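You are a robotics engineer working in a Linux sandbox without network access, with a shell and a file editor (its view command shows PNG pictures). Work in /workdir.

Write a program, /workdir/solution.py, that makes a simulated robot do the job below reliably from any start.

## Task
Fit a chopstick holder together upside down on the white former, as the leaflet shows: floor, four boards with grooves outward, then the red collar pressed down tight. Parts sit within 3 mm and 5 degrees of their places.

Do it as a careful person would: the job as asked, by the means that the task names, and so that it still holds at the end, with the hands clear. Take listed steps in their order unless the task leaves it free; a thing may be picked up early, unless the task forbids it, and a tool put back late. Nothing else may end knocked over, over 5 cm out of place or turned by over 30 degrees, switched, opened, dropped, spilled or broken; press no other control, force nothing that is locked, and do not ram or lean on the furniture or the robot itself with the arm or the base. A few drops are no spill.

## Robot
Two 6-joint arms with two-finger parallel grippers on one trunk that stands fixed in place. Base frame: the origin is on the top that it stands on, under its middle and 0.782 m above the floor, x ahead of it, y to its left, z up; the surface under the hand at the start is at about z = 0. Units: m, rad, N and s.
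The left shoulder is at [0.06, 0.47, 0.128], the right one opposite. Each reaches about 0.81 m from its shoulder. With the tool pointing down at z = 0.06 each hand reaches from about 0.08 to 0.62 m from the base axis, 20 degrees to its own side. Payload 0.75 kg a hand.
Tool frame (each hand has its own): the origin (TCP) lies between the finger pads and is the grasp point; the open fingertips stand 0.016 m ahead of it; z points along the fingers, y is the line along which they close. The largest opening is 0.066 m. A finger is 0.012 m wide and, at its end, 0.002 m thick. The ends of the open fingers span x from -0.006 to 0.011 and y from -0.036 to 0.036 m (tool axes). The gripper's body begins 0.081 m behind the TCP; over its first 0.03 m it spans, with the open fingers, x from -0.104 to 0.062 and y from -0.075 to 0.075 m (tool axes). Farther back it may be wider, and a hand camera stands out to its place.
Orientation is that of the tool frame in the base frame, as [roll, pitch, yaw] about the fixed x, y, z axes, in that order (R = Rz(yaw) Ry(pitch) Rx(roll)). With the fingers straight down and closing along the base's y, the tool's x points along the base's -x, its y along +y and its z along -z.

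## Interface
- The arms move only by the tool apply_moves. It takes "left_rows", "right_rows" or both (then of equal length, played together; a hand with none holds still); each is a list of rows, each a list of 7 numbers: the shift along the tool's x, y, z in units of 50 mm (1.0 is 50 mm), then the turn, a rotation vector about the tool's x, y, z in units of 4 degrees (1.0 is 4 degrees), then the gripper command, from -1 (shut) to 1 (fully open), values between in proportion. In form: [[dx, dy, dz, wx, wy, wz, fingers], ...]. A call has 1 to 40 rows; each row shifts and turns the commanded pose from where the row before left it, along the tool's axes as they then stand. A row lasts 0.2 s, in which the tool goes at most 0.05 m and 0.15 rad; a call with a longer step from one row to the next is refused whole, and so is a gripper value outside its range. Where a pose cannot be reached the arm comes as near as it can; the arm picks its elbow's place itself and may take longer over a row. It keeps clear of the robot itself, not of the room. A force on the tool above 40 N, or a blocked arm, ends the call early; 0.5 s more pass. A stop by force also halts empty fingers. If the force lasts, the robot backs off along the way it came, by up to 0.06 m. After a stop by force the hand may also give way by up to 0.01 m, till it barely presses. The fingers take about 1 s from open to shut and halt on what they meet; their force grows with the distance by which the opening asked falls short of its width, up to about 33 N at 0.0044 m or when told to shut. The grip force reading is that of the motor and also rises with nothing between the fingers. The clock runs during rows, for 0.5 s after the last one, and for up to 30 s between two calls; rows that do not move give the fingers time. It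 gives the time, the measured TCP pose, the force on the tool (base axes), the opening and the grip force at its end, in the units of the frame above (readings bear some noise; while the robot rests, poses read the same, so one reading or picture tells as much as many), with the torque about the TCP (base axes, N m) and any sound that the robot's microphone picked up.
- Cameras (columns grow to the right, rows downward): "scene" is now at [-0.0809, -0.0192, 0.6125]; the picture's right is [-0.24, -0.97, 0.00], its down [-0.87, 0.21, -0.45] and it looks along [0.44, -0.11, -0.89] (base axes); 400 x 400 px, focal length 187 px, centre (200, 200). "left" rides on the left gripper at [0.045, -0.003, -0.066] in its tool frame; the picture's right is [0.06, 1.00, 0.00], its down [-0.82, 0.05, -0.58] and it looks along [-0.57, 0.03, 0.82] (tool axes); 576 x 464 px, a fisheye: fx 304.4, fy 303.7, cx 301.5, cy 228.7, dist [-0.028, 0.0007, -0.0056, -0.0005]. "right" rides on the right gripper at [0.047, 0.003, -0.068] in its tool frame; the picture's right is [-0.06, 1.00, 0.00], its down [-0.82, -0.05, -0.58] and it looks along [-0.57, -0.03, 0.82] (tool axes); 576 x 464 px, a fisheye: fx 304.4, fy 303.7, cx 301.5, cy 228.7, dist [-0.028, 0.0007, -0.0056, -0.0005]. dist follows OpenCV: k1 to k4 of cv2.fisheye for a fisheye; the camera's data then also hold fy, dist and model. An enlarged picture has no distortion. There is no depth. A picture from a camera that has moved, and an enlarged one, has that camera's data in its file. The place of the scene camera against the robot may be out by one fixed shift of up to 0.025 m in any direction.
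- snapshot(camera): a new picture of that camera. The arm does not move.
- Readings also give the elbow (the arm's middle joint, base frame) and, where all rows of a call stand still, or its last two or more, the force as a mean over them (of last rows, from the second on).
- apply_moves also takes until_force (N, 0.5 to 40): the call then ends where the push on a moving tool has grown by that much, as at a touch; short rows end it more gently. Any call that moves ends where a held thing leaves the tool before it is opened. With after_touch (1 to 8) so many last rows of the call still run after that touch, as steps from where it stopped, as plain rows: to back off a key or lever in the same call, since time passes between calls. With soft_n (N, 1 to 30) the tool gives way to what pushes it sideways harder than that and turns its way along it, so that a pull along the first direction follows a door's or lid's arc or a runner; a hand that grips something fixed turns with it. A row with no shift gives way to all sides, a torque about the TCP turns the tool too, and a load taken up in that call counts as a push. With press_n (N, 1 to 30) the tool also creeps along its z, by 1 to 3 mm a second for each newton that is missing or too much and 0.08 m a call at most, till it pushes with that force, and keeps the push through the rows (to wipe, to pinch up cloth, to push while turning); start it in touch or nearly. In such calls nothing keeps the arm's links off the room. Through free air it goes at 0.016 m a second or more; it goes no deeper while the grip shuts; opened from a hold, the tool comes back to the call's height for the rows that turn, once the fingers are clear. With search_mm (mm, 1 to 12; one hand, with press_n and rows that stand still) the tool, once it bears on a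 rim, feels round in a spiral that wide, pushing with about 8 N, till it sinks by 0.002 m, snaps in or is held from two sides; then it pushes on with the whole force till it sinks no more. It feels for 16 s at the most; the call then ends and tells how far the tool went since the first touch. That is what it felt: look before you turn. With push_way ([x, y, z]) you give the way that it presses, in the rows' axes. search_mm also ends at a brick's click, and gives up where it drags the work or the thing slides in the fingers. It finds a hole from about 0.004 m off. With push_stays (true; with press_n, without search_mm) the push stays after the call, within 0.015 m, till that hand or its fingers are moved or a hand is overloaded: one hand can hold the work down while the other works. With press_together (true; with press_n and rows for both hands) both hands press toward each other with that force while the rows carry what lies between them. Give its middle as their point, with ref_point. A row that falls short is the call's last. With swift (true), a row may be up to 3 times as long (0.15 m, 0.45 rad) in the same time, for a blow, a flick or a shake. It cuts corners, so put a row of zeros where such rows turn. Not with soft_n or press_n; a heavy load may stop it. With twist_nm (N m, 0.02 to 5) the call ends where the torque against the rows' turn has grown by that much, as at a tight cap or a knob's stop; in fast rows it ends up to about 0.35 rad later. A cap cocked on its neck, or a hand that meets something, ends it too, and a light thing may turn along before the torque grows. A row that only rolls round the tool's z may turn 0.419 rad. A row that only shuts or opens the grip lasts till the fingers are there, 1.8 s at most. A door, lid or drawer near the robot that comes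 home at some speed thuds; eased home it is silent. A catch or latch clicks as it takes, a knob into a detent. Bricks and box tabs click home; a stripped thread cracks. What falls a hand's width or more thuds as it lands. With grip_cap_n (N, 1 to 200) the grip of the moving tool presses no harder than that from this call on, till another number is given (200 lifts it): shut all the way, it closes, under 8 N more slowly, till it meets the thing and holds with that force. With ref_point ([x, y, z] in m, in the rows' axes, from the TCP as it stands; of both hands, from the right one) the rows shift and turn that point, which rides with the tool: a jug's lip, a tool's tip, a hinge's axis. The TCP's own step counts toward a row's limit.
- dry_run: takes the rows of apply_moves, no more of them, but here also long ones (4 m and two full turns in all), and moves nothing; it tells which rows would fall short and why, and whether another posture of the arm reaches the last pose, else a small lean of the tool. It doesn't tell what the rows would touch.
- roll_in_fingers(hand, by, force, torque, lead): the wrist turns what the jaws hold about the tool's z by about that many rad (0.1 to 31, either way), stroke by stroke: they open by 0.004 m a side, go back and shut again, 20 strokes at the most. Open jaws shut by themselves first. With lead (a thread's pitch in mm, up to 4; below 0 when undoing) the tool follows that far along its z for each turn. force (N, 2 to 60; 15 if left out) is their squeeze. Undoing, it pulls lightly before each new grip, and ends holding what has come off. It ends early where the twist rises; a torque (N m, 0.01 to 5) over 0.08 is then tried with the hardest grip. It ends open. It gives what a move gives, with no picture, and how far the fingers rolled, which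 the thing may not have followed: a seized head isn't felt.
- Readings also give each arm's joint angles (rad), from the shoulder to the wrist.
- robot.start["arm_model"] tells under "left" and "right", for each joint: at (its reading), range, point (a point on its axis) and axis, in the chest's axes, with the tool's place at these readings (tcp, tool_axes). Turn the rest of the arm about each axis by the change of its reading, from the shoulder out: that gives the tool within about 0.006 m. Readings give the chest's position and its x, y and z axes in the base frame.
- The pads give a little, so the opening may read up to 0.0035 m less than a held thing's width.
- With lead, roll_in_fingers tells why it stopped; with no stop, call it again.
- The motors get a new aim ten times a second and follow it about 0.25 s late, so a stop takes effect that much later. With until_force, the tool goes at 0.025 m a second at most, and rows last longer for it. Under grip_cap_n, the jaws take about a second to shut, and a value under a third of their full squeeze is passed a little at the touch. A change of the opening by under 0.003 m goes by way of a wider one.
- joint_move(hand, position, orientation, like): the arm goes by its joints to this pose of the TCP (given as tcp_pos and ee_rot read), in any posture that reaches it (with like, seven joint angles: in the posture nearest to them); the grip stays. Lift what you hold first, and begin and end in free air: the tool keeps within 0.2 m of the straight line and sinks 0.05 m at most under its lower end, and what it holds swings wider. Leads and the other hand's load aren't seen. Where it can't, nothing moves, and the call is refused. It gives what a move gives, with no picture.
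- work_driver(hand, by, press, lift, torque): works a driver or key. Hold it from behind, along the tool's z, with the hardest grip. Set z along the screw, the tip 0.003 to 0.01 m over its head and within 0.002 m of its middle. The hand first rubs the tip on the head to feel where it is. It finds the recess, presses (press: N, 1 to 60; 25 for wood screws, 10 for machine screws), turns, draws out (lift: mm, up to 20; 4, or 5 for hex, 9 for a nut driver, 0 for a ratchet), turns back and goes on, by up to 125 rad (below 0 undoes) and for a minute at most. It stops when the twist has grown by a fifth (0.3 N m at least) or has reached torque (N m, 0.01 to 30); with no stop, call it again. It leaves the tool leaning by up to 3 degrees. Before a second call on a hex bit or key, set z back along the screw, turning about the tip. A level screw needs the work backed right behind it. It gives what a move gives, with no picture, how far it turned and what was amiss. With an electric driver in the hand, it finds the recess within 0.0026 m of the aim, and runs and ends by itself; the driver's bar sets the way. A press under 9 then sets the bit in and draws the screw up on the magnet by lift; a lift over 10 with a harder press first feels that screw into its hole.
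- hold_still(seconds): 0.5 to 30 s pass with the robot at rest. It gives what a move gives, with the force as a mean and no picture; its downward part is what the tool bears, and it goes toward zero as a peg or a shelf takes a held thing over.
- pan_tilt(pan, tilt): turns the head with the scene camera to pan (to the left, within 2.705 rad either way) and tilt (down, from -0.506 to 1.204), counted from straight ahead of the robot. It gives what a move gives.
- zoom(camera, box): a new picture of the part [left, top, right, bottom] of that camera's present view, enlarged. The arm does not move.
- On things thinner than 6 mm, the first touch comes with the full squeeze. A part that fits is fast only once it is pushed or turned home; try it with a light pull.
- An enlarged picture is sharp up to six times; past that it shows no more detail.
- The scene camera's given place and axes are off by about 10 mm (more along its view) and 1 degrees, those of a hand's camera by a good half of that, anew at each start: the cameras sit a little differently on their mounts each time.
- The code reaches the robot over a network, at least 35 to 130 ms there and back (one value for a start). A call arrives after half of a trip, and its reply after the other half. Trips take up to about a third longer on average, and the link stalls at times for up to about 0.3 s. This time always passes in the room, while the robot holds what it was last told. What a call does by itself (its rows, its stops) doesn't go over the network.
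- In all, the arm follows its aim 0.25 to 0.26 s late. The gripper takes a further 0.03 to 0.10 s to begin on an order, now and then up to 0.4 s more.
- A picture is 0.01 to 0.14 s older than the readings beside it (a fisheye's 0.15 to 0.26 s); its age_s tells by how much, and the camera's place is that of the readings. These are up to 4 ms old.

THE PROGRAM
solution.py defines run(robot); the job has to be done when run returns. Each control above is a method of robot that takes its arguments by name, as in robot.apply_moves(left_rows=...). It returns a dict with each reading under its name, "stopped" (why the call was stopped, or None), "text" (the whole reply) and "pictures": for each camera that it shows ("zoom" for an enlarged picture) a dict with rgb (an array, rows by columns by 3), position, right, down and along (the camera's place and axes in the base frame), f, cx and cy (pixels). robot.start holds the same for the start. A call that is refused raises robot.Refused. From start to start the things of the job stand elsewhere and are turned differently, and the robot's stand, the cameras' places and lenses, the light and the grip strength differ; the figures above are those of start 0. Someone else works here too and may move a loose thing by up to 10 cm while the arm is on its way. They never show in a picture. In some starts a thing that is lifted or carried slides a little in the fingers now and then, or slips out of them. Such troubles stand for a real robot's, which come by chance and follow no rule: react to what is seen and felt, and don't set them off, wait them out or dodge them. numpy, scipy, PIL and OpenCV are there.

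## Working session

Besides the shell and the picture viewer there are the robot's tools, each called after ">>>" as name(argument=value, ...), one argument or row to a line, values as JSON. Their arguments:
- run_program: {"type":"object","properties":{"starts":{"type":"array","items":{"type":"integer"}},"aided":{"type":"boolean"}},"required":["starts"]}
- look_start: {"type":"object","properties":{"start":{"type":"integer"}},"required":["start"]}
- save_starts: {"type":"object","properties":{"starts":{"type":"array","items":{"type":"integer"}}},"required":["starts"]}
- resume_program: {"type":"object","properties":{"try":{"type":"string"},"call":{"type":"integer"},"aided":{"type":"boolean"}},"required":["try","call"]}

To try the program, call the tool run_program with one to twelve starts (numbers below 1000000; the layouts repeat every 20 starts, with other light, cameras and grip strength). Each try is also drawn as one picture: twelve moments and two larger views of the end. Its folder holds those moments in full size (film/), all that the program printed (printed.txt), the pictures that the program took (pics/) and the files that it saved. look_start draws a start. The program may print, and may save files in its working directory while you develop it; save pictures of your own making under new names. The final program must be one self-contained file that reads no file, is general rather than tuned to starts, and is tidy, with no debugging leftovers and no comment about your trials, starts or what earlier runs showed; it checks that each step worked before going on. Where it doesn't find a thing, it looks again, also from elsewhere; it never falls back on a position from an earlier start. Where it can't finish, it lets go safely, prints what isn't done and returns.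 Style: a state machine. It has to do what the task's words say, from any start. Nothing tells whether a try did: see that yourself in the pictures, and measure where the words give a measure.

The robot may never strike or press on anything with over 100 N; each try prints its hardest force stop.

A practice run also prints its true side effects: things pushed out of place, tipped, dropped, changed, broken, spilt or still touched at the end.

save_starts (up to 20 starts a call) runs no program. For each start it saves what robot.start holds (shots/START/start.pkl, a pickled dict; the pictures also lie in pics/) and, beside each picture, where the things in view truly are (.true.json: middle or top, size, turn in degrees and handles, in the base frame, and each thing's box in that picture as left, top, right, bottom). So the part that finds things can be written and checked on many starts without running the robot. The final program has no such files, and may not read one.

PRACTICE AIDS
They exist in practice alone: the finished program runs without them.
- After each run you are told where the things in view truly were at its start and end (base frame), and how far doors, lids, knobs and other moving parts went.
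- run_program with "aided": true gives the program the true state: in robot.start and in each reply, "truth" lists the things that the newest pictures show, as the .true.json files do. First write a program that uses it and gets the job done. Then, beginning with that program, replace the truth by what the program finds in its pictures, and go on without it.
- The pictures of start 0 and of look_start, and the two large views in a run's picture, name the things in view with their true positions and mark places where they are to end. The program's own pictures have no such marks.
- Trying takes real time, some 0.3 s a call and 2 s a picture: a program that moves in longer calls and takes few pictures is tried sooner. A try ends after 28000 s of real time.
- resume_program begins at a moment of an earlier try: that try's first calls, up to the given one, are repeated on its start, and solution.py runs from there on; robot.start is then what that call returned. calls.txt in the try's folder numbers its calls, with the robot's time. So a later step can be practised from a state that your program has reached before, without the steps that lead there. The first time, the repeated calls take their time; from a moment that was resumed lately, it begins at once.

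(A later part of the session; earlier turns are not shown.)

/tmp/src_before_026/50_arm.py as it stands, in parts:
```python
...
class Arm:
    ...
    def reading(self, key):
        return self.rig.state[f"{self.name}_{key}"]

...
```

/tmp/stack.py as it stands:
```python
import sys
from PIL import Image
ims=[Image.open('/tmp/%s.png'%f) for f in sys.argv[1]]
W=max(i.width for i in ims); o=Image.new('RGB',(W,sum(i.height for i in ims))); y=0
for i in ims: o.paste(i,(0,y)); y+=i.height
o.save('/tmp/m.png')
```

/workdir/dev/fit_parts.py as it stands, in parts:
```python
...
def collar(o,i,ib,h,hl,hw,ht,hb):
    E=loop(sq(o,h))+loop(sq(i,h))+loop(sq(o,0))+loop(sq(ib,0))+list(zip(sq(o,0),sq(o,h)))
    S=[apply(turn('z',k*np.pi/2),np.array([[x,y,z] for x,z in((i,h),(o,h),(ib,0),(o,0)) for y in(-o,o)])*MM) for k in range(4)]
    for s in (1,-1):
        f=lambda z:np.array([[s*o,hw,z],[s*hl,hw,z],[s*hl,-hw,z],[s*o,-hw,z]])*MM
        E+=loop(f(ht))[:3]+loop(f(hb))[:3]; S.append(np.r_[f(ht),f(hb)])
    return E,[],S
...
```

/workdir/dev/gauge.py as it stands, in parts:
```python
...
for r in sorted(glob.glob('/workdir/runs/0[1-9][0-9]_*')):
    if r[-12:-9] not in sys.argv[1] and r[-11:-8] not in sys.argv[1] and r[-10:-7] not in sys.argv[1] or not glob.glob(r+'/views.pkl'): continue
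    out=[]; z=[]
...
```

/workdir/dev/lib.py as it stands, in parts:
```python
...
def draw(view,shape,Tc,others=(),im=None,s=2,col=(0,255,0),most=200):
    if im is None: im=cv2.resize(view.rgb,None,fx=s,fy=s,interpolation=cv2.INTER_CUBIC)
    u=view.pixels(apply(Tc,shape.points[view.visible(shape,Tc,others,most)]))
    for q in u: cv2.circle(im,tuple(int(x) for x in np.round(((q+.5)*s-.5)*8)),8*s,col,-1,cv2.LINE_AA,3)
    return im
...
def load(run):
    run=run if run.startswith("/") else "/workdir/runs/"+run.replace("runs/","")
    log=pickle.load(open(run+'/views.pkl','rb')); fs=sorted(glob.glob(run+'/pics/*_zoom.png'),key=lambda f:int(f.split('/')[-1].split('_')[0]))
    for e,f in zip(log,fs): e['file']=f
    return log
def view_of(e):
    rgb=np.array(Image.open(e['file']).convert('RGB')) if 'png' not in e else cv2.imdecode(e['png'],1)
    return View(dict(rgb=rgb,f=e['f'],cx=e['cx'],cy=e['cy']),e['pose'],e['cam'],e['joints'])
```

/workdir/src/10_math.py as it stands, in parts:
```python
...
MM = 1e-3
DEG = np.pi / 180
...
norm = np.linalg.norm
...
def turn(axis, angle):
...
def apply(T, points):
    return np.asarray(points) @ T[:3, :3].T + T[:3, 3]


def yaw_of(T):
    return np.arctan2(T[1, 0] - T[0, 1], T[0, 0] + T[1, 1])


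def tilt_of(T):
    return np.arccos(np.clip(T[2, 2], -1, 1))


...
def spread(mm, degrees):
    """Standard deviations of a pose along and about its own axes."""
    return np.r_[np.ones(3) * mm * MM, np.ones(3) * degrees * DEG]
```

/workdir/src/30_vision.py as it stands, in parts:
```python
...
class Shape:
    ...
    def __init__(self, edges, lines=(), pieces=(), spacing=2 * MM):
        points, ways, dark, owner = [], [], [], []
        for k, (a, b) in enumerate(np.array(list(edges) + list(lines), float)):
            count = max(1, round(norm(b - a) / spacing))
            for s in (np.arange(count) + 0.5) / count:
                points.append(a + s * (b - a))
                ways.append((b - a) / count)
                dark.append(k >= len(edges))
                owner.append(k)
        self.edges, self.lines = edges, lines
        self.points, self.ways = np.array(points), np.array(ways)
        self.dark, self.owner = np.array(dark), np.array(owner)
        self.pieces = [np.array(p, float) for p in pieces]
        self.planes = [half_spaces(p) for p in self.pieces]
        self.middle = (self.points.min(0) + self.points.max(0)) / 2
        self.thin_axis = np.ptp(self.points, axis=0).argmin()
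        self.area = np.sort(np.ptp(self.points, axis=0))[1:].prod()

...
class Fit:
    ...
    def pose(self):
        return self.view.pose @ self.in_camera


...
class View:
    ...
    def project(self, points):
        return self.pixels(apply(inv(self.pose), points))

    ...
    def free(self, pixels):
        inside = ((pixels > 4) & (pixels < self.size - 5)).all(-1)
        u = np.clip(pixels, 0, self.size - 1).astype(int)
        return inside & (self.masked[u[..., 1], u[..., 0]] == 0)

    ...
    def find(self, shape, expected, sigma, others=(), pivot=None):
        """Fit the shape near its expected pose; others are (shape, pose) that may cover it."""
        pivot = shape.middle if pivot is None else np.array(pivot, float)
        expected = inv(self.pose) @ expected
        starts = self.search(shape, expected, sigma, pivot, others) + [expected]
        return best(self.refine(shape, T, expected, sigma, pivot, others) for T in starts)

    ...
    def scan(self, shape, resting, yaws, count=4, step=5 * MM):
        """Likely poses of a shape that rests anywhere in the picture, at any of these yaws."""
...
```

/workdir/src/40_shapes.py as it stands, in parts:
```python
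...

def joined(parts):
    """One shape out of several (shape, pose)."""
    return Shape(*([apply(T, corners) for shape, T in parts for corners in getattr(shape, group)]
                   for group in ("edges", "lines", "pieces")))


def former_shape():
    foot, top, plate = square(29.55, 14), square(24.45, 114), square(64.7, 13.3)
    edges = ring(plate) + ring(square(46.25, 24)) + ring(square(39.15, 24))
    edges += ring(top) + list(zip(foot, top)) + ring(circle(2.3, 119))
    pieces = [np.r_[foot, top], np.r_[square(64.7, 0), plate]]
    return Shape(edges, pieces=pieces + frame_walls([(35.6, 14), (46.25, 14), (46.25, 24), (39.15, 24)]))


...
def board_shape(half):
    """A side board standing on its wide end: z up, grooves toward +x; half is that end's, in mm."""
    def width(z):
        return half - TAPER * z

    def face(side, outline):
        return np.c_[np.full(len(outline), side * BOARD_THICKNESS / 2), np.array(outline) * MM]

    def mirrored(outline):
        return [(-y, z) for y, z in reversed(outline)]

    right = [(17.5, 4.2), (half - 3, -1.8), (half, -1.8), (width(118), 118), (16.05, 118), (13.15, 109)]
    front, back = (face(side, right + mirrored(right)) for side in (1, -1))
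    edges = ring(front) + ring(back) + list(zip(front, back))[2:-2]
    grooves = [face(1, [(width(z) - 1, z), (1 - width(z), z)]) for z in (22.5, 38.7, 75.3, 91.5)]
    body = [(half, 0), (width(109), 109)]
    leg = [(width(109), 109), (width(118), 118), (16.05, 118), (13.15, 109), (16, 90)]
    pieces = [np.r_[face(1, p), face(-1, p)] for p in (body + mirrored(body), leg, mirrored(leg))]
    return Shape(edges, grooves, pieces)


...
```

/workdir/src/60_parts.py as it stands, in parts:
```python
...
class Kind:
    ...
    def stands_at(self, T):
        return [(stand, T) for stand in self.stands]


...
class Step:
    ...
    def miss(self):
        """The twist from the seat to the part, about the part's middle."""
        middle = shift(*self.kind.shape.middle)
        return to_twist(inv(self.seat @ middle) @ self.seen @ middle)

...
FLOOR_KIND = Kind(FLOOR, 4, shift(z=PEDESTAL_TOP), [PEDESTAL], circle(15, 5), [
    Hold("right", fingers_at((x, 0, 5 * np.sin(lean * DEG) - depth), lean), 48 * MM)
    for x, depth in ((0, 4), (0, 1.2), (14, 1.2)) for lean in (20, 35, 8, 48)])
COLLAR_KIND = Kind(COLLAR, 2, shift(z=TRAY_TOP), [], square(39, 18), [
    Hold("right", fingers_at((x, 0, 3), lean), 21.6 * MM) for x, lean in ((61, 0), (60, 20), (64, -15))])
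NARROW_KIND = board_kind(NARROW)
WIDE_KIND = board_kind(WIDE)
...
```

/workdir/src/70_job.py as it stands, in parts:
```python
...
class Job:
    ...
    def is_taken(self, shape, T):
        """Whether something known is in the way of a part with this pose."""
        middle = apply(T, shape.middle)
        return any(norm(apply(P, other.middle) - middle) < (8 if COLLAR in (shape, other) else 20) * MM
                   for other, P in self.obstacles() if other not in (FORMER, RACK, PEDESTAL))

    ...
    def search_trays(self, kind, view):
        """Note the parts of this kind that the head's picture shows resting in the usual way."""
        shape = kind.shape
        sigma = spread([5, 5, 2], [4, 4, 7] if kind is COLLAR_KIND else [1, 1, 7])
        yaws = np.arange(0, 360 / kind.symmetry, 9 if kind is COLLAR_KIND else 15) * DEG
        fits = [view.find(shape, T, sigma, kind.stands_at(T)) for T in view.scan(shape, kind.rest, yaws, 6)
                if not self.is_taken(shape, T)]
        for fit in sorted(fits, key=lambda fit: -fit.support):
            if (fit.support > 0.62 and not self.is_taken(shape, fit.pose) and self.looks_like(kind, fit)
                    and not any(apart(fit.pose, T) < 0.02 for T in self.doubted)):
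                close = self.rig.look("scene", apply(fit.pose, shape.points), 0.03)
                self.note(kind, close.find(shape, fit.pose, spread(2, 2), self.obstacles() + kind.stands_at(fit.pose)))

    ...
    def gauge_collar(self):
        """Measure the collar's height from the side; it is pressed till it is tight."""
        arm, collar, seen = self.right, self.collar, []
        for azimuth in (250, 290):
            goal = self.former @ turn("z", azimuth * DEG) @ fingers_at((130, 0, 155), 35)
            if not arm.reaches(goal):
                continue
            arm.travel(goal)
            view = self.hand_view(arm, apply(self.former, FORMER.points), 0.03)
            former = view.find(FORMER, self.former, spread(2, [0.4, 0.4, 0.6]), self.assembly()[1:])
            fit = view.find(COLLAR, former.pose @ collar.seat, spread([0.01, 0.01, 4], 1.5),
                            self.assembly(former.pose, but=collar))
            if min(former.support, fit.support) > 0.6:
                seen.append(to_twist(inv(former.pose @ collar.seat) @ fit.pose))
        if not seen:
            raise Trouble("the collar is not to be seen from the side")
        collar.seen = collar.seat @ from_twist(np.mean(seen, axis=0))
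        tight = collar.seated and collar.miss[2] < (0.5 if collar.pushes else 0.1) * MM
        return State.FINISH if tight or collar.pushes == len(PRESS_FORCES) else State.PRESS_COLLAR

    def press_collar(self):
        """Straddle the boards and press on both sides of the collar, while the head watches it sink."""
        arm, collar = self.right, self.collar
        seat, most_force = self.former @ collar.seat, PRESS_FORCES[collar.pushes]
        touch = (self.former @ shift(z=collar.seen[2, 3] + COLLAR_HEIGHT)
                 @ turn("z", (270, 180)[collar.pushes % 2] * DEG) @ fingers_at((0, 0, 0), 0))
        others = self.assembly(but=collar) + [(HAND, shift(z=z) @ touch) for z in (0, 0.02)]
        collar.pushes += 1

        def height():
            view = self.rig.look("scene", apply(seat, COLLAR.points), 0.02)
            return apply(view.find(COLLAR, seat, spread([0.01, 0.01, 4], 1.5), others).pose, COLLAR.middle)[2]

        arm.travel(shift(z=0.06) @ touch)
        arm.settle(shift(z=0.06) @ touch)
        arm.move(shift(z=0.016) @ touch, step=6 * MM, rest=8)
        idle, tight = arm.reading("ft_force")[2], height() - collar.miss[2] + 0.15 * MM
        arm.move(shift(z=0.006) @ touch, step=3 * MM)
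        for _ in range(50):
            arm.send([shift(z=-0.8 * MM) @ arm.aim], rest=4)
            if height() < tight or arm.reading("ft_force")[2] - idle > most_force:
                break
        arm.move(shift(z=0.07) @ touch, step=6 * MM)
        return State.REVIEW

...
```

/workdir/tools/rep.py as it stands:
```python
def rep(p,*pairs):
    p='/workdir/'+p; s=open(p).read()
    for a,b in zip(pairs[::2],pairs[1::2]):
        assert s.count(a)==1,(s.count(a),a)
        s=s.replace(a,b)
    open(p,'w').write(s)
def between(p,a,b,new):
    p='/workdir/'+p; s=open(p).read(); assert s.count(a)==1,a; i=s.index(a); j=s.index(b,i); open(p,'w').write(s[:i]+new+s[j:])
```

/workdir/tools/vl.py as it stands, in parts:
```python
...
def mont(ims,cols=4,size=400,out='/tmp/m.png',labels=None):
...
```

```bash
cd /workdir; python3 - <<'E'
import sys; sys.path.insert(0,'tools')
from rep import *
rep('src/30_vision.py','''        self.edges, self.lines = edges, lines
''','')
between('src/40_shapes.py','def joined(','def former_shape','')
rep('src/70_job.py','for azimuth in (250, 290):','for azimuth in (250, 270, 290):','np.mean(seen, axis=0)','np.median(seen, axis=0)',
'''        idle, tight = arm.reading("ft_force")[2], height() - collar.miss[2] + 0.15 * MM
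''','''        idle, tight = arm.reading("ft_force")[2], height() - stroke
''','''        collar.pushes += 1

        def height''','''        stroke = np.clip(0.9 * MM, collar.miss[2] - 1 * MM, collar.miss[2] - 0.2 * MM)
        collar.pushes += 1

        def height''')
E
cat > dev/trays.py <<'E'
"""first-stage tray search on saved surveys: which true upright parts are missed"""
from plan import *
K=dict(narrow=NARROW_KIND,wide=WIDE_KIND,floor=FLOOR_KIND,collar=COLLAR_KIND); n=0; sup=[]
for r in sorted(glob.glob('/workdir/runs/02[4-9]_*'))[int(sys.argv[1])::2]:
    if not glob.glob(r+'/views.pkl') or r[-12:-9] in('027','028'): continue
    log=load(r); sv=[i for i,e in enumerate(log) if e['tag']=='survey' and log[i-1]['tag']!='survey']
    for i in sv[:4]:
        views=[view_of(log[i+k]) for k in range(3)]; F=log[i]['former']
        th={tuple(t['centre']):t for k in range(3) for t in log[i+k]['truth'] if 'side board' in t['name'] and t['tilt']<5 and norm(t['centre'][:2]-F[:2,3])>.08}
        for name in ('narrow','wide'):
            kind=K[name]; shape=kind.shape
            cand=[(v,k,T) for v in views for k,T in enumerate(v.scan(shape,kind.rest,np.arange(0,360,15)*DEG,6))]
            for c,t in th.items():
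                if name not in t['name']: continue
                near=[(v.find(shape,T,spread([5,5,2],[1,1,7]),kind.stands_at(T)).support,k,np.degrees(yaw_of(T))) for v,k,T in cand if norm(T[:2,3]-c[:2])<.025]
                s=max(near,default=(0,)); sup.append(s[0])
                if s[0]<.7: print(r[-12:],i,name,c,np.round(near,2).tolist(),flush=True)
print(len(sup),np.mean(sup),np.mean(np.array(sup)<.62))
E
cd dev; export OMP_NUM_THREADS=1; (timeout 550 python3 trays.py 0 >/tmp/f1.txt 2>&1 & timeout 550 python3 trays.py 1 > /tmp/f2.txt 2>&1; wait); cat /tmp/f1.txt /tmp/f2.txt
```

```text
97 0.8960108621364686 0.0
029_start208 52 narrow (0.38, -0.293, 0.068) [[0.63, 2.0, 0.0]]
029_start208 99 narrow (0.38, -0.293, 0.068) [[0.65, 2.0, 0.0]]
029_start219 12 wide (0.464, 0.043, 0.068) [[0.69, 4.0, 180.0]]
029_start219 32 wide (0.464, 0.043, 0.068) [[0.68, 4.0, 180.0]]
029_start219 53 wide (0.464, 0.043, 0.068) [[0.69, 4.0, 180.0]]
029_start219 77 wide (0.464, 0.043, 0.068) [[0.69, 4.0, 180.0]]
102 0.8816849924226254 0.0
```

```bash
cd /workdir; python3 - <<'E'
import sys; sys.path.insert(0,'tools')
from rep import *
rep('src/70_job.py','''        fits = [view.find(shape, T, sigma, kind.stands_at(T)) for T in view.scan(shape, kind.rest, yaws, 6)
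                if not self.is_taken(shape, T)]
''','''        guesses = view.scan(shape, kind.rest, yaws, 6)
        if kind.is_board:
            guesses += [T @ turn("z", np.pi) for T in guesses]
        guesses += [T for stand, T in self.stands if stand in kind.stands]
        fits = [view.find(shape, T, sigma, kind.stands_at(T)) for T in guesses if not self.is_taken(shape, T)]
''')
E
cat > dev/case.py <<'E'
"""case.py RUN SURVEYPIC(-1 last) name x y z"""
from conf import *
log=load(sys.argv[1]); sv=[i for i,e in enumerate(log) if e['tag']=='survey' and log[i-1]['tag']!='survey']
i=int(sys.argv[2]); i=sv[i] if i<0 else i; kind=K[sys.argv[3]]; shape=kind.shape; c=np.array(sys.argv[4:7],float)
print([(t['centre'],t['tilt']) for k in range(3) for t in log[i+k]['truth'] if norm(t['centre']-c)<.02][:1])
ims=[];labs=[];k=i
while k<len(log) and log[k]['tag']=='survey':
    e=log[k]; v=view_of(e); u=v.project(c)
    fs=[f for f in e['fits'] if getattr(lib,f['shape']) is shape and norm(apply(f['pose']@f['in_camera'],shape.middle)-c)<.04]
    if v.free(u[None])[0]:
        print(k,e['cam'],(e['pose'][:3,3]*1e3).round(),len(e['fits']),['%.2f/%dmm/t%d/s%.0f'%(f['support'],norm(apply(f['pose']@f['in_camera'],shape.middle)-c)*1e3,np.degrees(tilt_of(f['pose']@f['in_camera'])),f['sigma'][0]*1e3) for f in sorted(fs,key=lambda f:-f['support'])[:4]])
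        im=cv2.resize(v.rgb,None,fx=3,fy=3)
        if fs: im=draw(v,shape,max(fs,key=lambda f:f['support'])['in_camera'],s=3,most=50)
        h=int(3*v.f*.11/norm(c-v.pose[:3,3])); p=(u*3).astype(int); ims.append((-len(fs),k,np.pad(im,((h,h),(h,h),(0,0)))[p[1]:p[1]+2*h,p[0]:p[0]+2*h]))
    k+=1
ims=sorted(sorted(ims,key=lambda x:x[:2])[:4],key=lambda x:x[1]); mont([x[2] for x in ims],4,290,labels=[str(x[1]) for x in ims])
E
cd dev; python3 case.py 029_start208 99 narrow .181 .065 .035; cp /tmp/m.png /tmp/a.png; python3 case.py 029_start201 -1 wide .149 -.115 .032; cp /tmp/m.png /tmp/b.png; python3 /tmp/stack.py ab
```

```text
[([0.181, 0.065, 0.035], 93)]
99 scene [-67. -27. 625.] 64 ['0.96/3mm/t92/s6', '0.95/3mm/t92/s6', '0.94/3mm/t92/s6', '0.94/2mm/t93/s2']
100 scene [-67. -27. 625.] 40 ['0.98/12mm/t94/s6', '0.95/8mm/t89/s6', '0.95/25mm/t110/s6', '0.93/10mm/t91/s6']
110 left [181. 183. 264.] 8 ['0.94/3mm/t93/s9', '0.93/4mm/t97/s9', '0.92/8mm/t100/s9', '0.91/4mm/t82/s9']
111 left [180.  67. 264.] 8 ['0.98/3mm/t94/s9', '0.98/4mm/t81/s9', '0.96/5mm/t100/s9', '0.94/3mm/t95/s9']
112 left [234.  66. 263.] 4 []
113 left [232. -63. 263.] 4 ['0.41/16mm/t137/s9']
114 left [184. 110. 264.] 36 ['0.76/29mm/t103/s6', '0.63/32mm/t103/s6', '0.63/20mm/t71/s6', '0.60/18mm/t102/s6']
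115 left [153. 217. 265.] 3 []
116 left [288.  82. 264.] 3 ['0.69/34mm/t89/s9', '0.51/35mm/t65/s9', '0.48/32mm/t85/s9']
117 left [242.  99. 261.] 42 ['0.96/21mm/t95/s6', '0.74/11mm/t80/s6', '0.74/5mm/t81/s2', '0.71/5mm/t77/s2']
118 right [173. -52. 262.] 6 ['0.94/2mm/t81/s9', '0.75/34mm/t113/s9', '0.71/39mm/t101/s9', '0.67/29mm/t139/s9']
119 left [174.  67. 264.] 6 ['0.87/4mm/t78/s9', '0.69/34mm/t90/s9', '0.66/29mm/t128/s9', '0.63/36mm/t105/s9']
123 right [240. -69. 265.] 40 []
124 right [ 266. -203.  264.] 5 []
125 right [ 368. -102.  264.] 5 []
[([0.149, -0.115, 0.032], 93)]
260 scene [-68. -23. 624.] 62 ['0.98/15mm/t93/s2', '0.97/20mm/t78/s6', '0.97/27mm/t89/s6', '0.96/15mm/t101/s6']
261 scene [-68. -23. 624.] 25 ['0.94/39mm/t136/s6', '0.93/34mm/t130/s6', '0.92/22mm/t113/s6', '0.90/21mm/t111/s6']
264 left [145.  -4. 264.] 8 ['0.90/13mm/t93/s9', '0.87/23mm/t102/s9', '0.84/5mm/t82/s9', '0.74/22mm/t122/s9']
265 right [ 146. -113.  265.] 8 ['0.96/4mm/t95/s9', '0.94/8mm/t108/s9', '0.93/4mm/t98/s9', '0.60/26mm/t89/s9']
266 right [ 194. -147.  266.] 3 ['0.51/35mm/t120/s9']
267 right [193. -19. 265.] 3 ['0.64/38mm/t125/s9']
268 right [210. -39. 266.] 32 ['0.69/33mm/t115/s6', '0.66/30mm/t96/s6', '0.63/36mm/t91/s6', '0.54/21mm/t85/s6']
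269 right [ 377. -107.  264.] 1 []
270 right [ 115. -106.  268.] 1 []
271 right [241. -70. 265.] 42 ['0.44/39mm/t120/s6']
272 right [363.  -5. 264.] 6 []
273 right [134.  -6. 264.] 6 []
278 right [ 238. -253.  268.] 40 []
279 right [ 434. -169.  265.] 5 []
```

View /tmp/m.png

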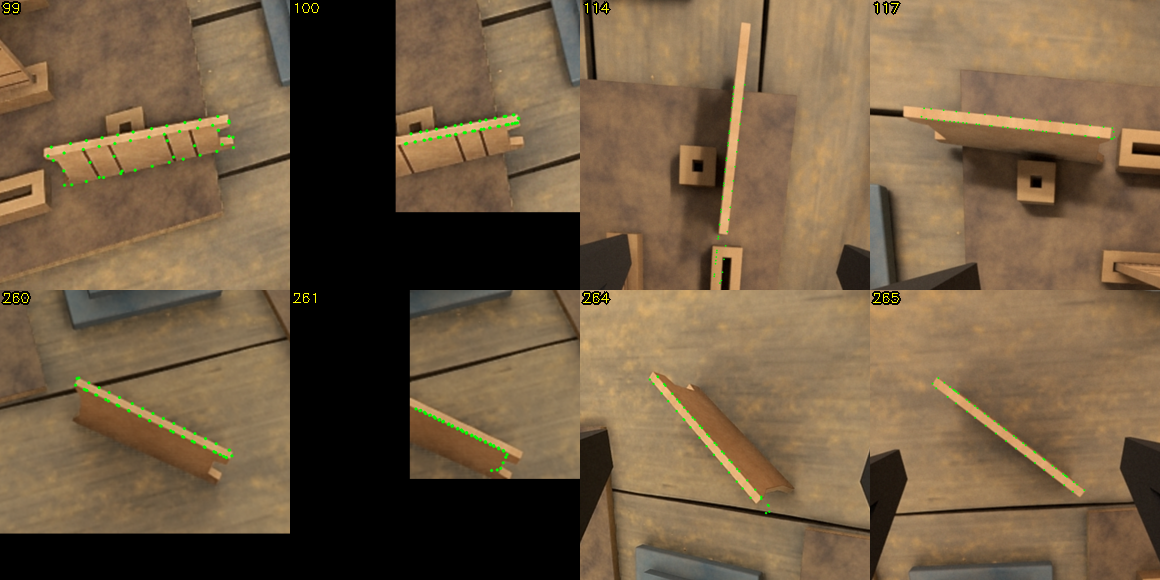

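```bash
cd /workdir && ls && ls src dev tools && wc -l src/*.py && sed -n 1,330p src/70_job.py
```

```text
__pycache__
dev
pics
runs
shots
solution.py
src
start0
tools
dev:
base0.py
case.py
close.py
conf.py
exp_cal.py
exp_leaf.py
exp_press.py
exp_sync.py
exp_under.py
feas.py
fit_fing.py
fit_former.py
fit_kin.py
fit_parts.py
gauge.py
geo.py
hooks.py
inject.py
job_draft.py
kin.py
lib.py
mkres.py
odd.py
odd2.py
odd3.py
plan.py
reach.py
refit.py
show.py
trays.py
why.py

src:
10_math.py
30_vision.py
40_shapes.py
50_arm.py
60_parts.py
70_job.py

tools:
build.sh
mont.py
rep.py
sum.sh
vl.py
   87 src/10_math.py
  367 src/30_vision.py
  124 src/40_shapes.py
  348 src/50_arm.py
  133 src/60_parts.py
  821 src/70_job.py
 1880 total


# ---------------------------------------------------------------- the job

PARKED = {"left": shift(0.27, 0.40, 0.27) @ DOWN, "right": shift(0.30, -0.50, 0.27) @ DOWN}
BENCH_SPOTS = [(0.29, y, 0.03) for y in (0.13, -0.13, -0.37)]
SEARCH_SPOTS = [np.array([x, y]) for y in (-0.07, -0.25, -0.42, 0.1, 0.26) for x in (0.42, 0.24)]
CALIBRATION_VIEWS = {  # distance from the former; yaw, lean and side lean of the tool in degrees
    "right": [(0.13, 0, 0, 0), (0.11, 90, 10, 0), (0.11, 180, 0, 0), (0.13, 0, 30, 0), (0.13, 0, 0, 35),
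              (0.11, -90, 0, 0)],
    "left": [(0.20, -70, 45, 0), (0.23, -90, 55, 0), (0.22, 0, 10, -50), (0.25, 135, -62, 0)]}
HAND_OVER_STAGES = [shift(x, y, z) @ turn("z", yaw * DEG) @ turn("y", lean * DEG)
                    for z, lean in ((0.055, 0), (0.1, 0), (0.15, 0), (0.13, -30))
                    for yaw in (140, 165, 115, 90) for x, y in ((0.21, 0), (0.21, -0.04), (0.25, 0))]
REVIEW_EYES = [(0, 0, 0.268), (-0.02, -0.03, 0.26)]
MOST_TROUBLES = 20
MOST_STATES = 200
PRESS_FORCES = (9, 12, 16, 22, 28)  # the most, in N, for each press on the collar


class State(Enum):
    CALIBRATE = auto()
    SURVEY = auto()
    PICK = auto()
    PUSH_FREE = auto()
    HAND_OVER = auto()
    PLACE_FLOOR = auto()
    PLACE_BOARD = auto()
    PLACE_COLLAR = auto()
    REVIEW = auto()
    LEAN_BOARD = auto()
    GAUGE_COLLAR = auto()
    PRESS_COLLAR = auto()
    RECOVER = auto()
    FINISH = auto()


class Job:
    """Each state is the method of its name, which returns the next state or raises Trouble."""

    def __init__(self, robot):
        self.rig = Rig(robot)
        self.left, self.right = self.arms = [self.rig.arms[hand] for hand in HANDS]
        self.faults = (Trouble, robot.Refused)
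        self.steps = leaflet_steps()
        self.floor, *self.boards, self.collar = self.steps
        self.former = self.former_seen = None
        self.calibrated = set()
        self.loose, self.stands, self.failed, self.doubted = [], [], [], []
        self.first_views = self.last_views = None
        self.dropped, self.lost_at = False, SEARCH_SPOTS[0]
        self.retries = 0

    def run(self):
        state, troubles = State.CALIBRATE, 0
        for _ in range(MOST_STATES):
            if state is State.FINISH or troubles > MOST_TROUBLES:
                break
            try:
                state = getattr(self, state.name.lower())()
            except self.faults as trouble:
                print(f"Trouble in {state.name}: {trouble}")
                state, troubles = State.RECOVER, troubles + getattr(trouble, "weight", 1)
        self.finish()

    # ------------------------------------------------------------ what is known

    @property
    def step(self):
        """The first place on the former that is still empty."""
        return next((step for step in self.steps if step.seen is None), None)

    def other(self, arm):
        return self.left if arm is self.right else self.right

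    def found(self, kind):
        return [part for part in self.loose if part.kind is kind]

    def assembly(self, former=None, but=None):
        """The former and the parts on it, as (shape, pose)."""
        former = self.former if former is None else former
        return [(FORMER, former)] + [(step.kind.shape, former @ step.seen) for step in self.steps
                                     if step.seen is not None and step is not but]

    def obstacles(self, but=None):
        return self.assembly() + self.stands + [(part.kind.shape, part.pose) for part in self.loose if part is not but]

    # ------------------------------------------------------------ looking

    def park(self, *arms):
        for arm in arms:
            if arm.off(PARKED[arm.name], HAND.points) > 0.03:
                arm.travel(PARKED[arm.name])

    def hand_view(self, arm, points, margin=0.1):
        return self.rig.mask_fingers(self.rig.look(arm.name, points, margin))

    def view_from(self, arm, eye, points):
        """A picture of the points from this place, between the open fingers; None if out of reach."""
        way = (eye - points.mean(0)) / norm(eye - points.mean(0))
        camera = shift(*eye) @ turn("y", np.arctan2(way[0], way[2])) @ turn("x", -np.arcsin(way[1]))
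        tool = turn("y", 20 * DEG) @ DOWN @ shift(*-self.rig.calibration.mount(arm.name)[:3, 3])
        goals = [camera @ turn("z", yaw_of(self.former) + k * np.pi / 2) @ tool for k in range(4)]
        goals = [goal for goal in goals if arm.reaches(goal) and apart(arm.raised(goal), goal) < 5 * MM
                 and HAND.gap(goal, self.rig.body) > 55 * MM]
        if not goals:
            return None
        self.park(self.other(arm))
        arm.fingers = WIDEST
        arm.travel(min(goals, key=lambda goal: abs(arm.joints_for(goal) - arm.joints)[5]))
        return self.hand_view(arm, points, 0.03)

    def close_view(self, spot, way):
        """A picture of a place on the bench from this direction, by the nearer hand that can take it."""
        eye = spot + way * (0.265 - spot[2]) / way[2]
        views = (self.view_from(arm, eye, spot + square(115, 0)) for arm in self.arms[::1 if spot[1] > 0 else -1])
        return next(filter(None, views), None)

    def find_former(self):
        self.park(*self.arms)
        for spot in sorted(BENCH_SPOTS, key=lambda spot: abs(spot[1] - BENCH_SPOTS[1][1])):
            view = self.rig.look("scene", spot, 0.31)
            for T in view.scan(FORMER, np.eye(4), np.arange(-45, 45, 10) * DEG):
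                parts = self.assembly(T)[1:]
                fit = view.find(FORMER, T, spread(6, [1, 1, 6]), parts)
                if fit.support > 0.75:
                    view = self.rig.look("scene", apply(fit.pose, FORMER.points), 0.02)
                    fit = view.find(FORMER, fit.pose, spread(4, 1.5), parts)
                    if self.former is None or apart(fit.pose, self.former) > 4 * MM:
                        self.former = shift(*fit.pose[:2, 3]) @ turn("z", yaw_of(fit.pose))
                    return fit
        raise Trouble("the former is not to be seen")

    def looks_like(self, kind, fit):
        """Whether the colours inside the outline suit this kind of part."""
        if kind is COLLAR_KIND:
            red, green, _ = np.median(fit.view.colours(apply(fit.pose, square(39, 18))), axis=0)
            return red > 1.55 * green
        if kind is FLOOR_KIND:
            face = fit.view.colours(apply(fit.pose, np.r_[circle(9, 5), circle(17, 5)])).mean(1)
            hole = fit.view.colours(apply(fit.pose, circle(2, 5))).mean(1)
            tone = np.median(face)
            return np.mean(np.abs(face - tone) < 0.15 * tone) > 0.8 and np.abs(hole - tone).max() > 0.2 * tone
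        red, green, blue = fit.view.colours(apply(fit.pose, block([0], (-15, 0, 15), (48, 66, 84, 100)))).T
        return np.mean((red > 1.55 * blue) & (green > 1.15 * blue)) > 0.6

    @staticmethod
    def right_way_round(kind, fit, others):
        """The fitted pose with its z up or, for a board, the grooves on the side where the picture has them."""
        T, half_turn = fit.pose, turn("z", np.pi)
        if not kind.is_board:
            return T if T[2, 2] > 0 else T @ shift(z=2 * kind.shape.middle[2]) @ turn("x", np.pi)
        toward, away = T, T @ half_turn
        if apply(inv(T), fit.view.pose[:3, 3])[0] < 0:
            toward, away = fit.view.find(kind.shape, away, spread(3, 2), others).pose, T
        return toward if fit.view.shows_lines(kind.shape, toward, others) else away

    def is_taken(self, shape, T):
        """Whether something known is in the way of a part with this pose."""
        middle = apply(T, shape.middle)
        return any(norm(apply(P, other.middle) - middle) < (8 if COLLAR in (shape, other) else 20) * MM
                   for other, P in self.obstacles() if other not in (FORMER, RACK, PEDESTAL))

    def is_scenery(self, shape, T):
        """Whether something was dropped, but the head sees this place as it was at first."""
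        points = apply(T, shape.middle + 0.8 * (shape.points[::5] - shape.middle))
        unchanged = np.zeros(len(points), bool)
        for first, last in zip(self.first_views, self.last_views):
            change = np.abs(np.log(first.colours(points) / last.colours(points))).max(1)
            unchanged |= first.free(first.project(points)) & (change < 0.08)
        for other, P in self.obstacles():
            unchanged &= ~other.hides(apply(inv(P), points), (inv(P) @ self.last_views[0].pose)[:3, 3])
        return self.dropped and unchanged.mean() > 0.8

    def note(self, kind, fit):
        """Keep a fit as a loose part if it is good and no other kind of board suits the picture better."""
        rival = {NARROW: WIDE, WIDE: NARROW}.get(kind.shape)
        if fit.support < 0.72 or self.is_taken(kind.shape, fit.pose) or not self.looks_like(kind, fit):
            return False
        if rival and fit.view.find(rival, fit.pose, spread(5, 3), self.obstacles()).support > fit.support:
            return False
        T = self.right_way_round(kind, fit, self.obstacles())
        odd = tilt_of(T) > 8 * DEG or abs(T[2, 3] - kind.rest[2, 3]) > 10 * MM
        self.loose.append(Loose(kind, T, odd))
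        if not odd and apart(T, self.former) > 0.08:
            self.stands = [(stand, P) for stand, P in self.stands if apart(P, T) > 0.02] + kind.stands_at(T)
        return True

    def search_trays(self, kind, view):
        """Note the parts of this kind that the head's picture shows resting in the usual way."""
        shape = kind.shape
        sigma = spread([5, 5, 2], [4, 4, 7] if kind is COLLAR_KIND else [1, 1, 7])
        yaws = np.arange(0, 360 / kind.symmetry, 9 if kind is COLLAR_KIND else 15) * DEG
        guesses = view.scan(shape, kind.rest, yaws, 6)
        if kind.is_board:
            guesses += [T @ turn("z", np.pi) for T in guesses]
        guesses += [T for stand, T in self.stands if stand in kind.stands]
        fits = [view.find(shape, T, sigma, kind.stands_at(T)) for T in guesses if not self.is_taken(shape, T)]
        for fit in sorted(fits, key=lambda fit: -fit.support):
            if (fit.support > 0.62 and not self.is_taken(shape, fit.pose) and self.looks_like(kind, fit)
                    and not any(apart(fit.pose, T) < 0.02 for T in self.doubted)):
                close = self.rig.look("scene", apply(fit.pose, shape.points), 0.03)
                self.note(kind, close.find(shape, fit.pose, spread(2, 2), self.obstacles() + kind.stands_at(fit.pose)))

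    def likely_fits(self, kind, views):
        """Where these pictures may show such a part, in any posture, likeliest first."""
        shape, rated = kind.shape, []
        guesses = [(worth, T, view) for view in views for worth, T in view.sweep(shape)]
        for worth, T, view in sorted(guesses, key=lambda guess: -guess[0])[:50]:
            fit = view.find(shape, T, spread(6, 9), self.obstacles())
            if (fit.shown > 0.3 and fit.support > 0.6 and self.looks_like(kind, fit)
                    and not self.is_taken(shape, fit.pose) and not self.is_scenery(shape, fit.pose)):
                rated.append((worth * fit.support ** 2, fit))
        return [fit for _, fit in sorted(rated, key=lambda entry: -entry[0])]

    def confirm(self, kind, fits):
        """Note the part if a second picture, from another side, agrees with the first on one of these fits."""
        shape, first, others = kind.shape, fits[0].view, self.obstacles()
        spot, face = apply(fits[0].pose, shape.middle), fits[0].pose[:3, shape.thin_axis]
        toward_first = (first.pose[:3, 3] - spot) / norm(first.pose[:3, 3] - spot)
        face = face * np.sign(face @ toward_first)
        ways = [way / norm(way) for way in np.array([[0, 0, 2], [-1, 0, 2], [0, 1, 2], [0, -1, 2], [1, 0, 2]])]
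        ways = sorted((way for way in ways if way @ toward_first < np.cos(17 * DEG)), key=lambda way: -way @ face)
        for view in islice(filter(None, (self.close_view(spot, way) for way in ways)), 2):
            seconds = [view.find(shape, fit.pose, spread(9, 8), others) for fit in fits[:8]]
            for fit in sorted(seconds, key=lambda fit: -fit.support):
                again = first.find(shape, fit.pose, spread(2.5, 1), others)
                rests = (-6 * MM < apply(fit.pose, shape.points)[:, 2].min() < 30 * MM
                         or abs(shape.gap(fit.pose, self.assembly())) < 4 * MM)
                agree = again.support > max(0.6, 1.54 - fit.support) and min(fit.shown, again.shown) > 0.25
                if rests and agree and self.note(kind, fit):
                    return True
        return False

    def search_bench(self, kind):
        """Look for a part in any posture: where the head sees new edges, then from above all over."""
        for view, first in zip(self.last_views, self.first_views):
            if self.dropped:
                view.ignore_edges_of(first)
        spots = sorted(SEARCH_SPOTS + [self.lost_at], key=lambda spot: norm(spot - self.lost_at))
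        from_above = filter(None, (self.close_view(np.r_[spot, 0.02], UP) for spot in spots))
        for views in chain([self.last_views], ([view] for view in from_above)):
            fits = self.likely_fits(kind, views)
            for _ in views:
                middles = [apply(fit.pose, kind.shape.middle) for fit in fits]
                near = [fit for fit, middle in zip(fits, middles) if norm(middle - middles[0]) < 0.05]
                if near and self.confirm(kind, near):
                    return
                fits = [fit for fit in fits if fit not in near]

    def sight(self, arm, shape, T, sigma, others):
        fit = self.hand_view(arm, apply(T, shape.points)).find(shape, T, sigma, others)
        if fit.support < 0.62:
            raise Trouble("the part is not where it was")
        return fit

    def measure_load(self, arm, view=None):
        """See how the part sits in the fingers now."""
        load = arm.load
        view = view or self.hand_view(arm, apply(arm.load_pose, load.shape.points))
        tool, pinch = self.rig.tool_in(view), apply(inv(load.in_hand), FINGERTIP)
        fits = [view.find(load.shape, tool @ load.in_hand, sigma, self.assembly(), pinch)
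                for sigma in (spread(1, 1.5), spread([4, 1, 4], [3, 7, 3]))]
        fit = fits[1] if fits[1].support > fits[0].support + 0.03 else fits[0]
        if fit.support < 0.7:
            fit = best([fit] + [view.find(load.shape, shift(z=-slide * MM) @ tool @ load.in_hand,
                                          spread([6, 1.5, 6], [5, 12, 5]), self.assembly(), pinch)
                                for slide in (0, 12, 24, 36)])
        if fit.support < 0.55:
            raise Trouble("the part is not where it was in the fingers")
        load.in_hand = inv(tool) @ fit.pose

    def locate(self, arm):
        """The former as this hand sees it now; the load is measured in the same picture."""
        points = np.r_[apply(arm.load_pose, arm.load.shape.points),
                       apply(self.former, np.r_[square(47, 22), square(25, 114)])]
        view = self.hand_view(arm, points, 0.05)
        self.measure_load(arm, view)
        fit = view.find(FORMER, self.former, spread(1.5, [0.3, 0.3, 0.6]),
                        self.assembly()[1:] + [(arm.load.shape, arm.load_pose)])
        if not fit.information.any():
            return self.former_seen
        if fit.support < 0.5:
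            raise Trouble("the former is not where it was")
        self.former_seen = fit.pose
        return fit.pose

    # ------------------------------------------------------------ gripping and setting down

    def has_room(self, arm, opening, tools, others, gap):
        """Whether the hand reaches these poses and keeps clear of the bench and the others there."""
        return (arm.reaches(*tools) and apply(tools[0], np.concatenate(HAND.pieces[2:]))[:, 2].min() > 0.02
                and all(hand_shape(opening).gap(tool, others + self.rig.body) > gap for tool in tools))

    def stage_for(self, kind, held, hold, others):
        """A pose of the board in which both hands have room to come to these grips, or None."""
        giver, taker = self.rig.arms[held.hand], self.rig.arms[hold.hand]
        for stage in HAND_OVER_STAGES:
            T = stage @ turn("z", np.pi * (hold if hold.hand == "left" else held).behind)
            giving, taking = T @ held.tool, T @ hold.tool
            coming = shift(z=0.04) @ taking if hold.can_place else taking @ shift(z=-0.11)
            if (giver.reaches(giving) and self.has_room(taker, hold.opening, [taking, coming], others, 5 * MM)
                    and self.has_room(giver, held.opening, [giving, shift(z=0.04) @ giving], others, 5 * MM)
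                    and kind.shape.gap(T, others) > 15 * MM):
                return T
        return None

    def exchange(self, kind, held, others, passes=3):
        """The first of the fewest hand-overs that end in a grip for placing, as (pose, hold), or None."""
        for more, hold in product(range(passes), holds_beside(kind, held)):
            if self.exchange(kind, hold, others, more) if more else hold.can_place:
                stage = self.stage_for(kind, held, hold, others)
                if stage is not None:
                    return stage, hold
        return None

    def ways_to_take(self, part, gap):
        """The grips that an arm can get on the part with this gap to everything else, best first."""
        kind, others = part.kind, self.obstacles(part)
        poses = [part.pose @ turn("z", 2 * np.pi * k / kind.symmetry) for k in range(kind.symmetry)]
        poses.sort(key=lambda T: abs(wrap(yaw_of(T) + 110 * DEG)))
        lowest = apply(part.pose, np.concatenate(kind.shape.pieces))[:, 2].min()
        for hold, T in ((hold, T) for hold in kind.holds for T in poses):
            tool = T @ hold.tool
            if part.odd and apply(tool, finger_shape(0).pieces[0])[:, 2].min() < lowest - 2 * MM:
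                continue
            if (tool[2, 2] < -0.35 and abs(tool[2, 1]) < 0.6
                    and self.has_room(self.rig.arms[hold.hand], hold.opening,
                                      [shift(z=z) @ tool for z in (0, 0.015, 0.03, 0.05)], others, gap)
                    and (hold.can_place or self.exchange(kind, hold, others))):
```

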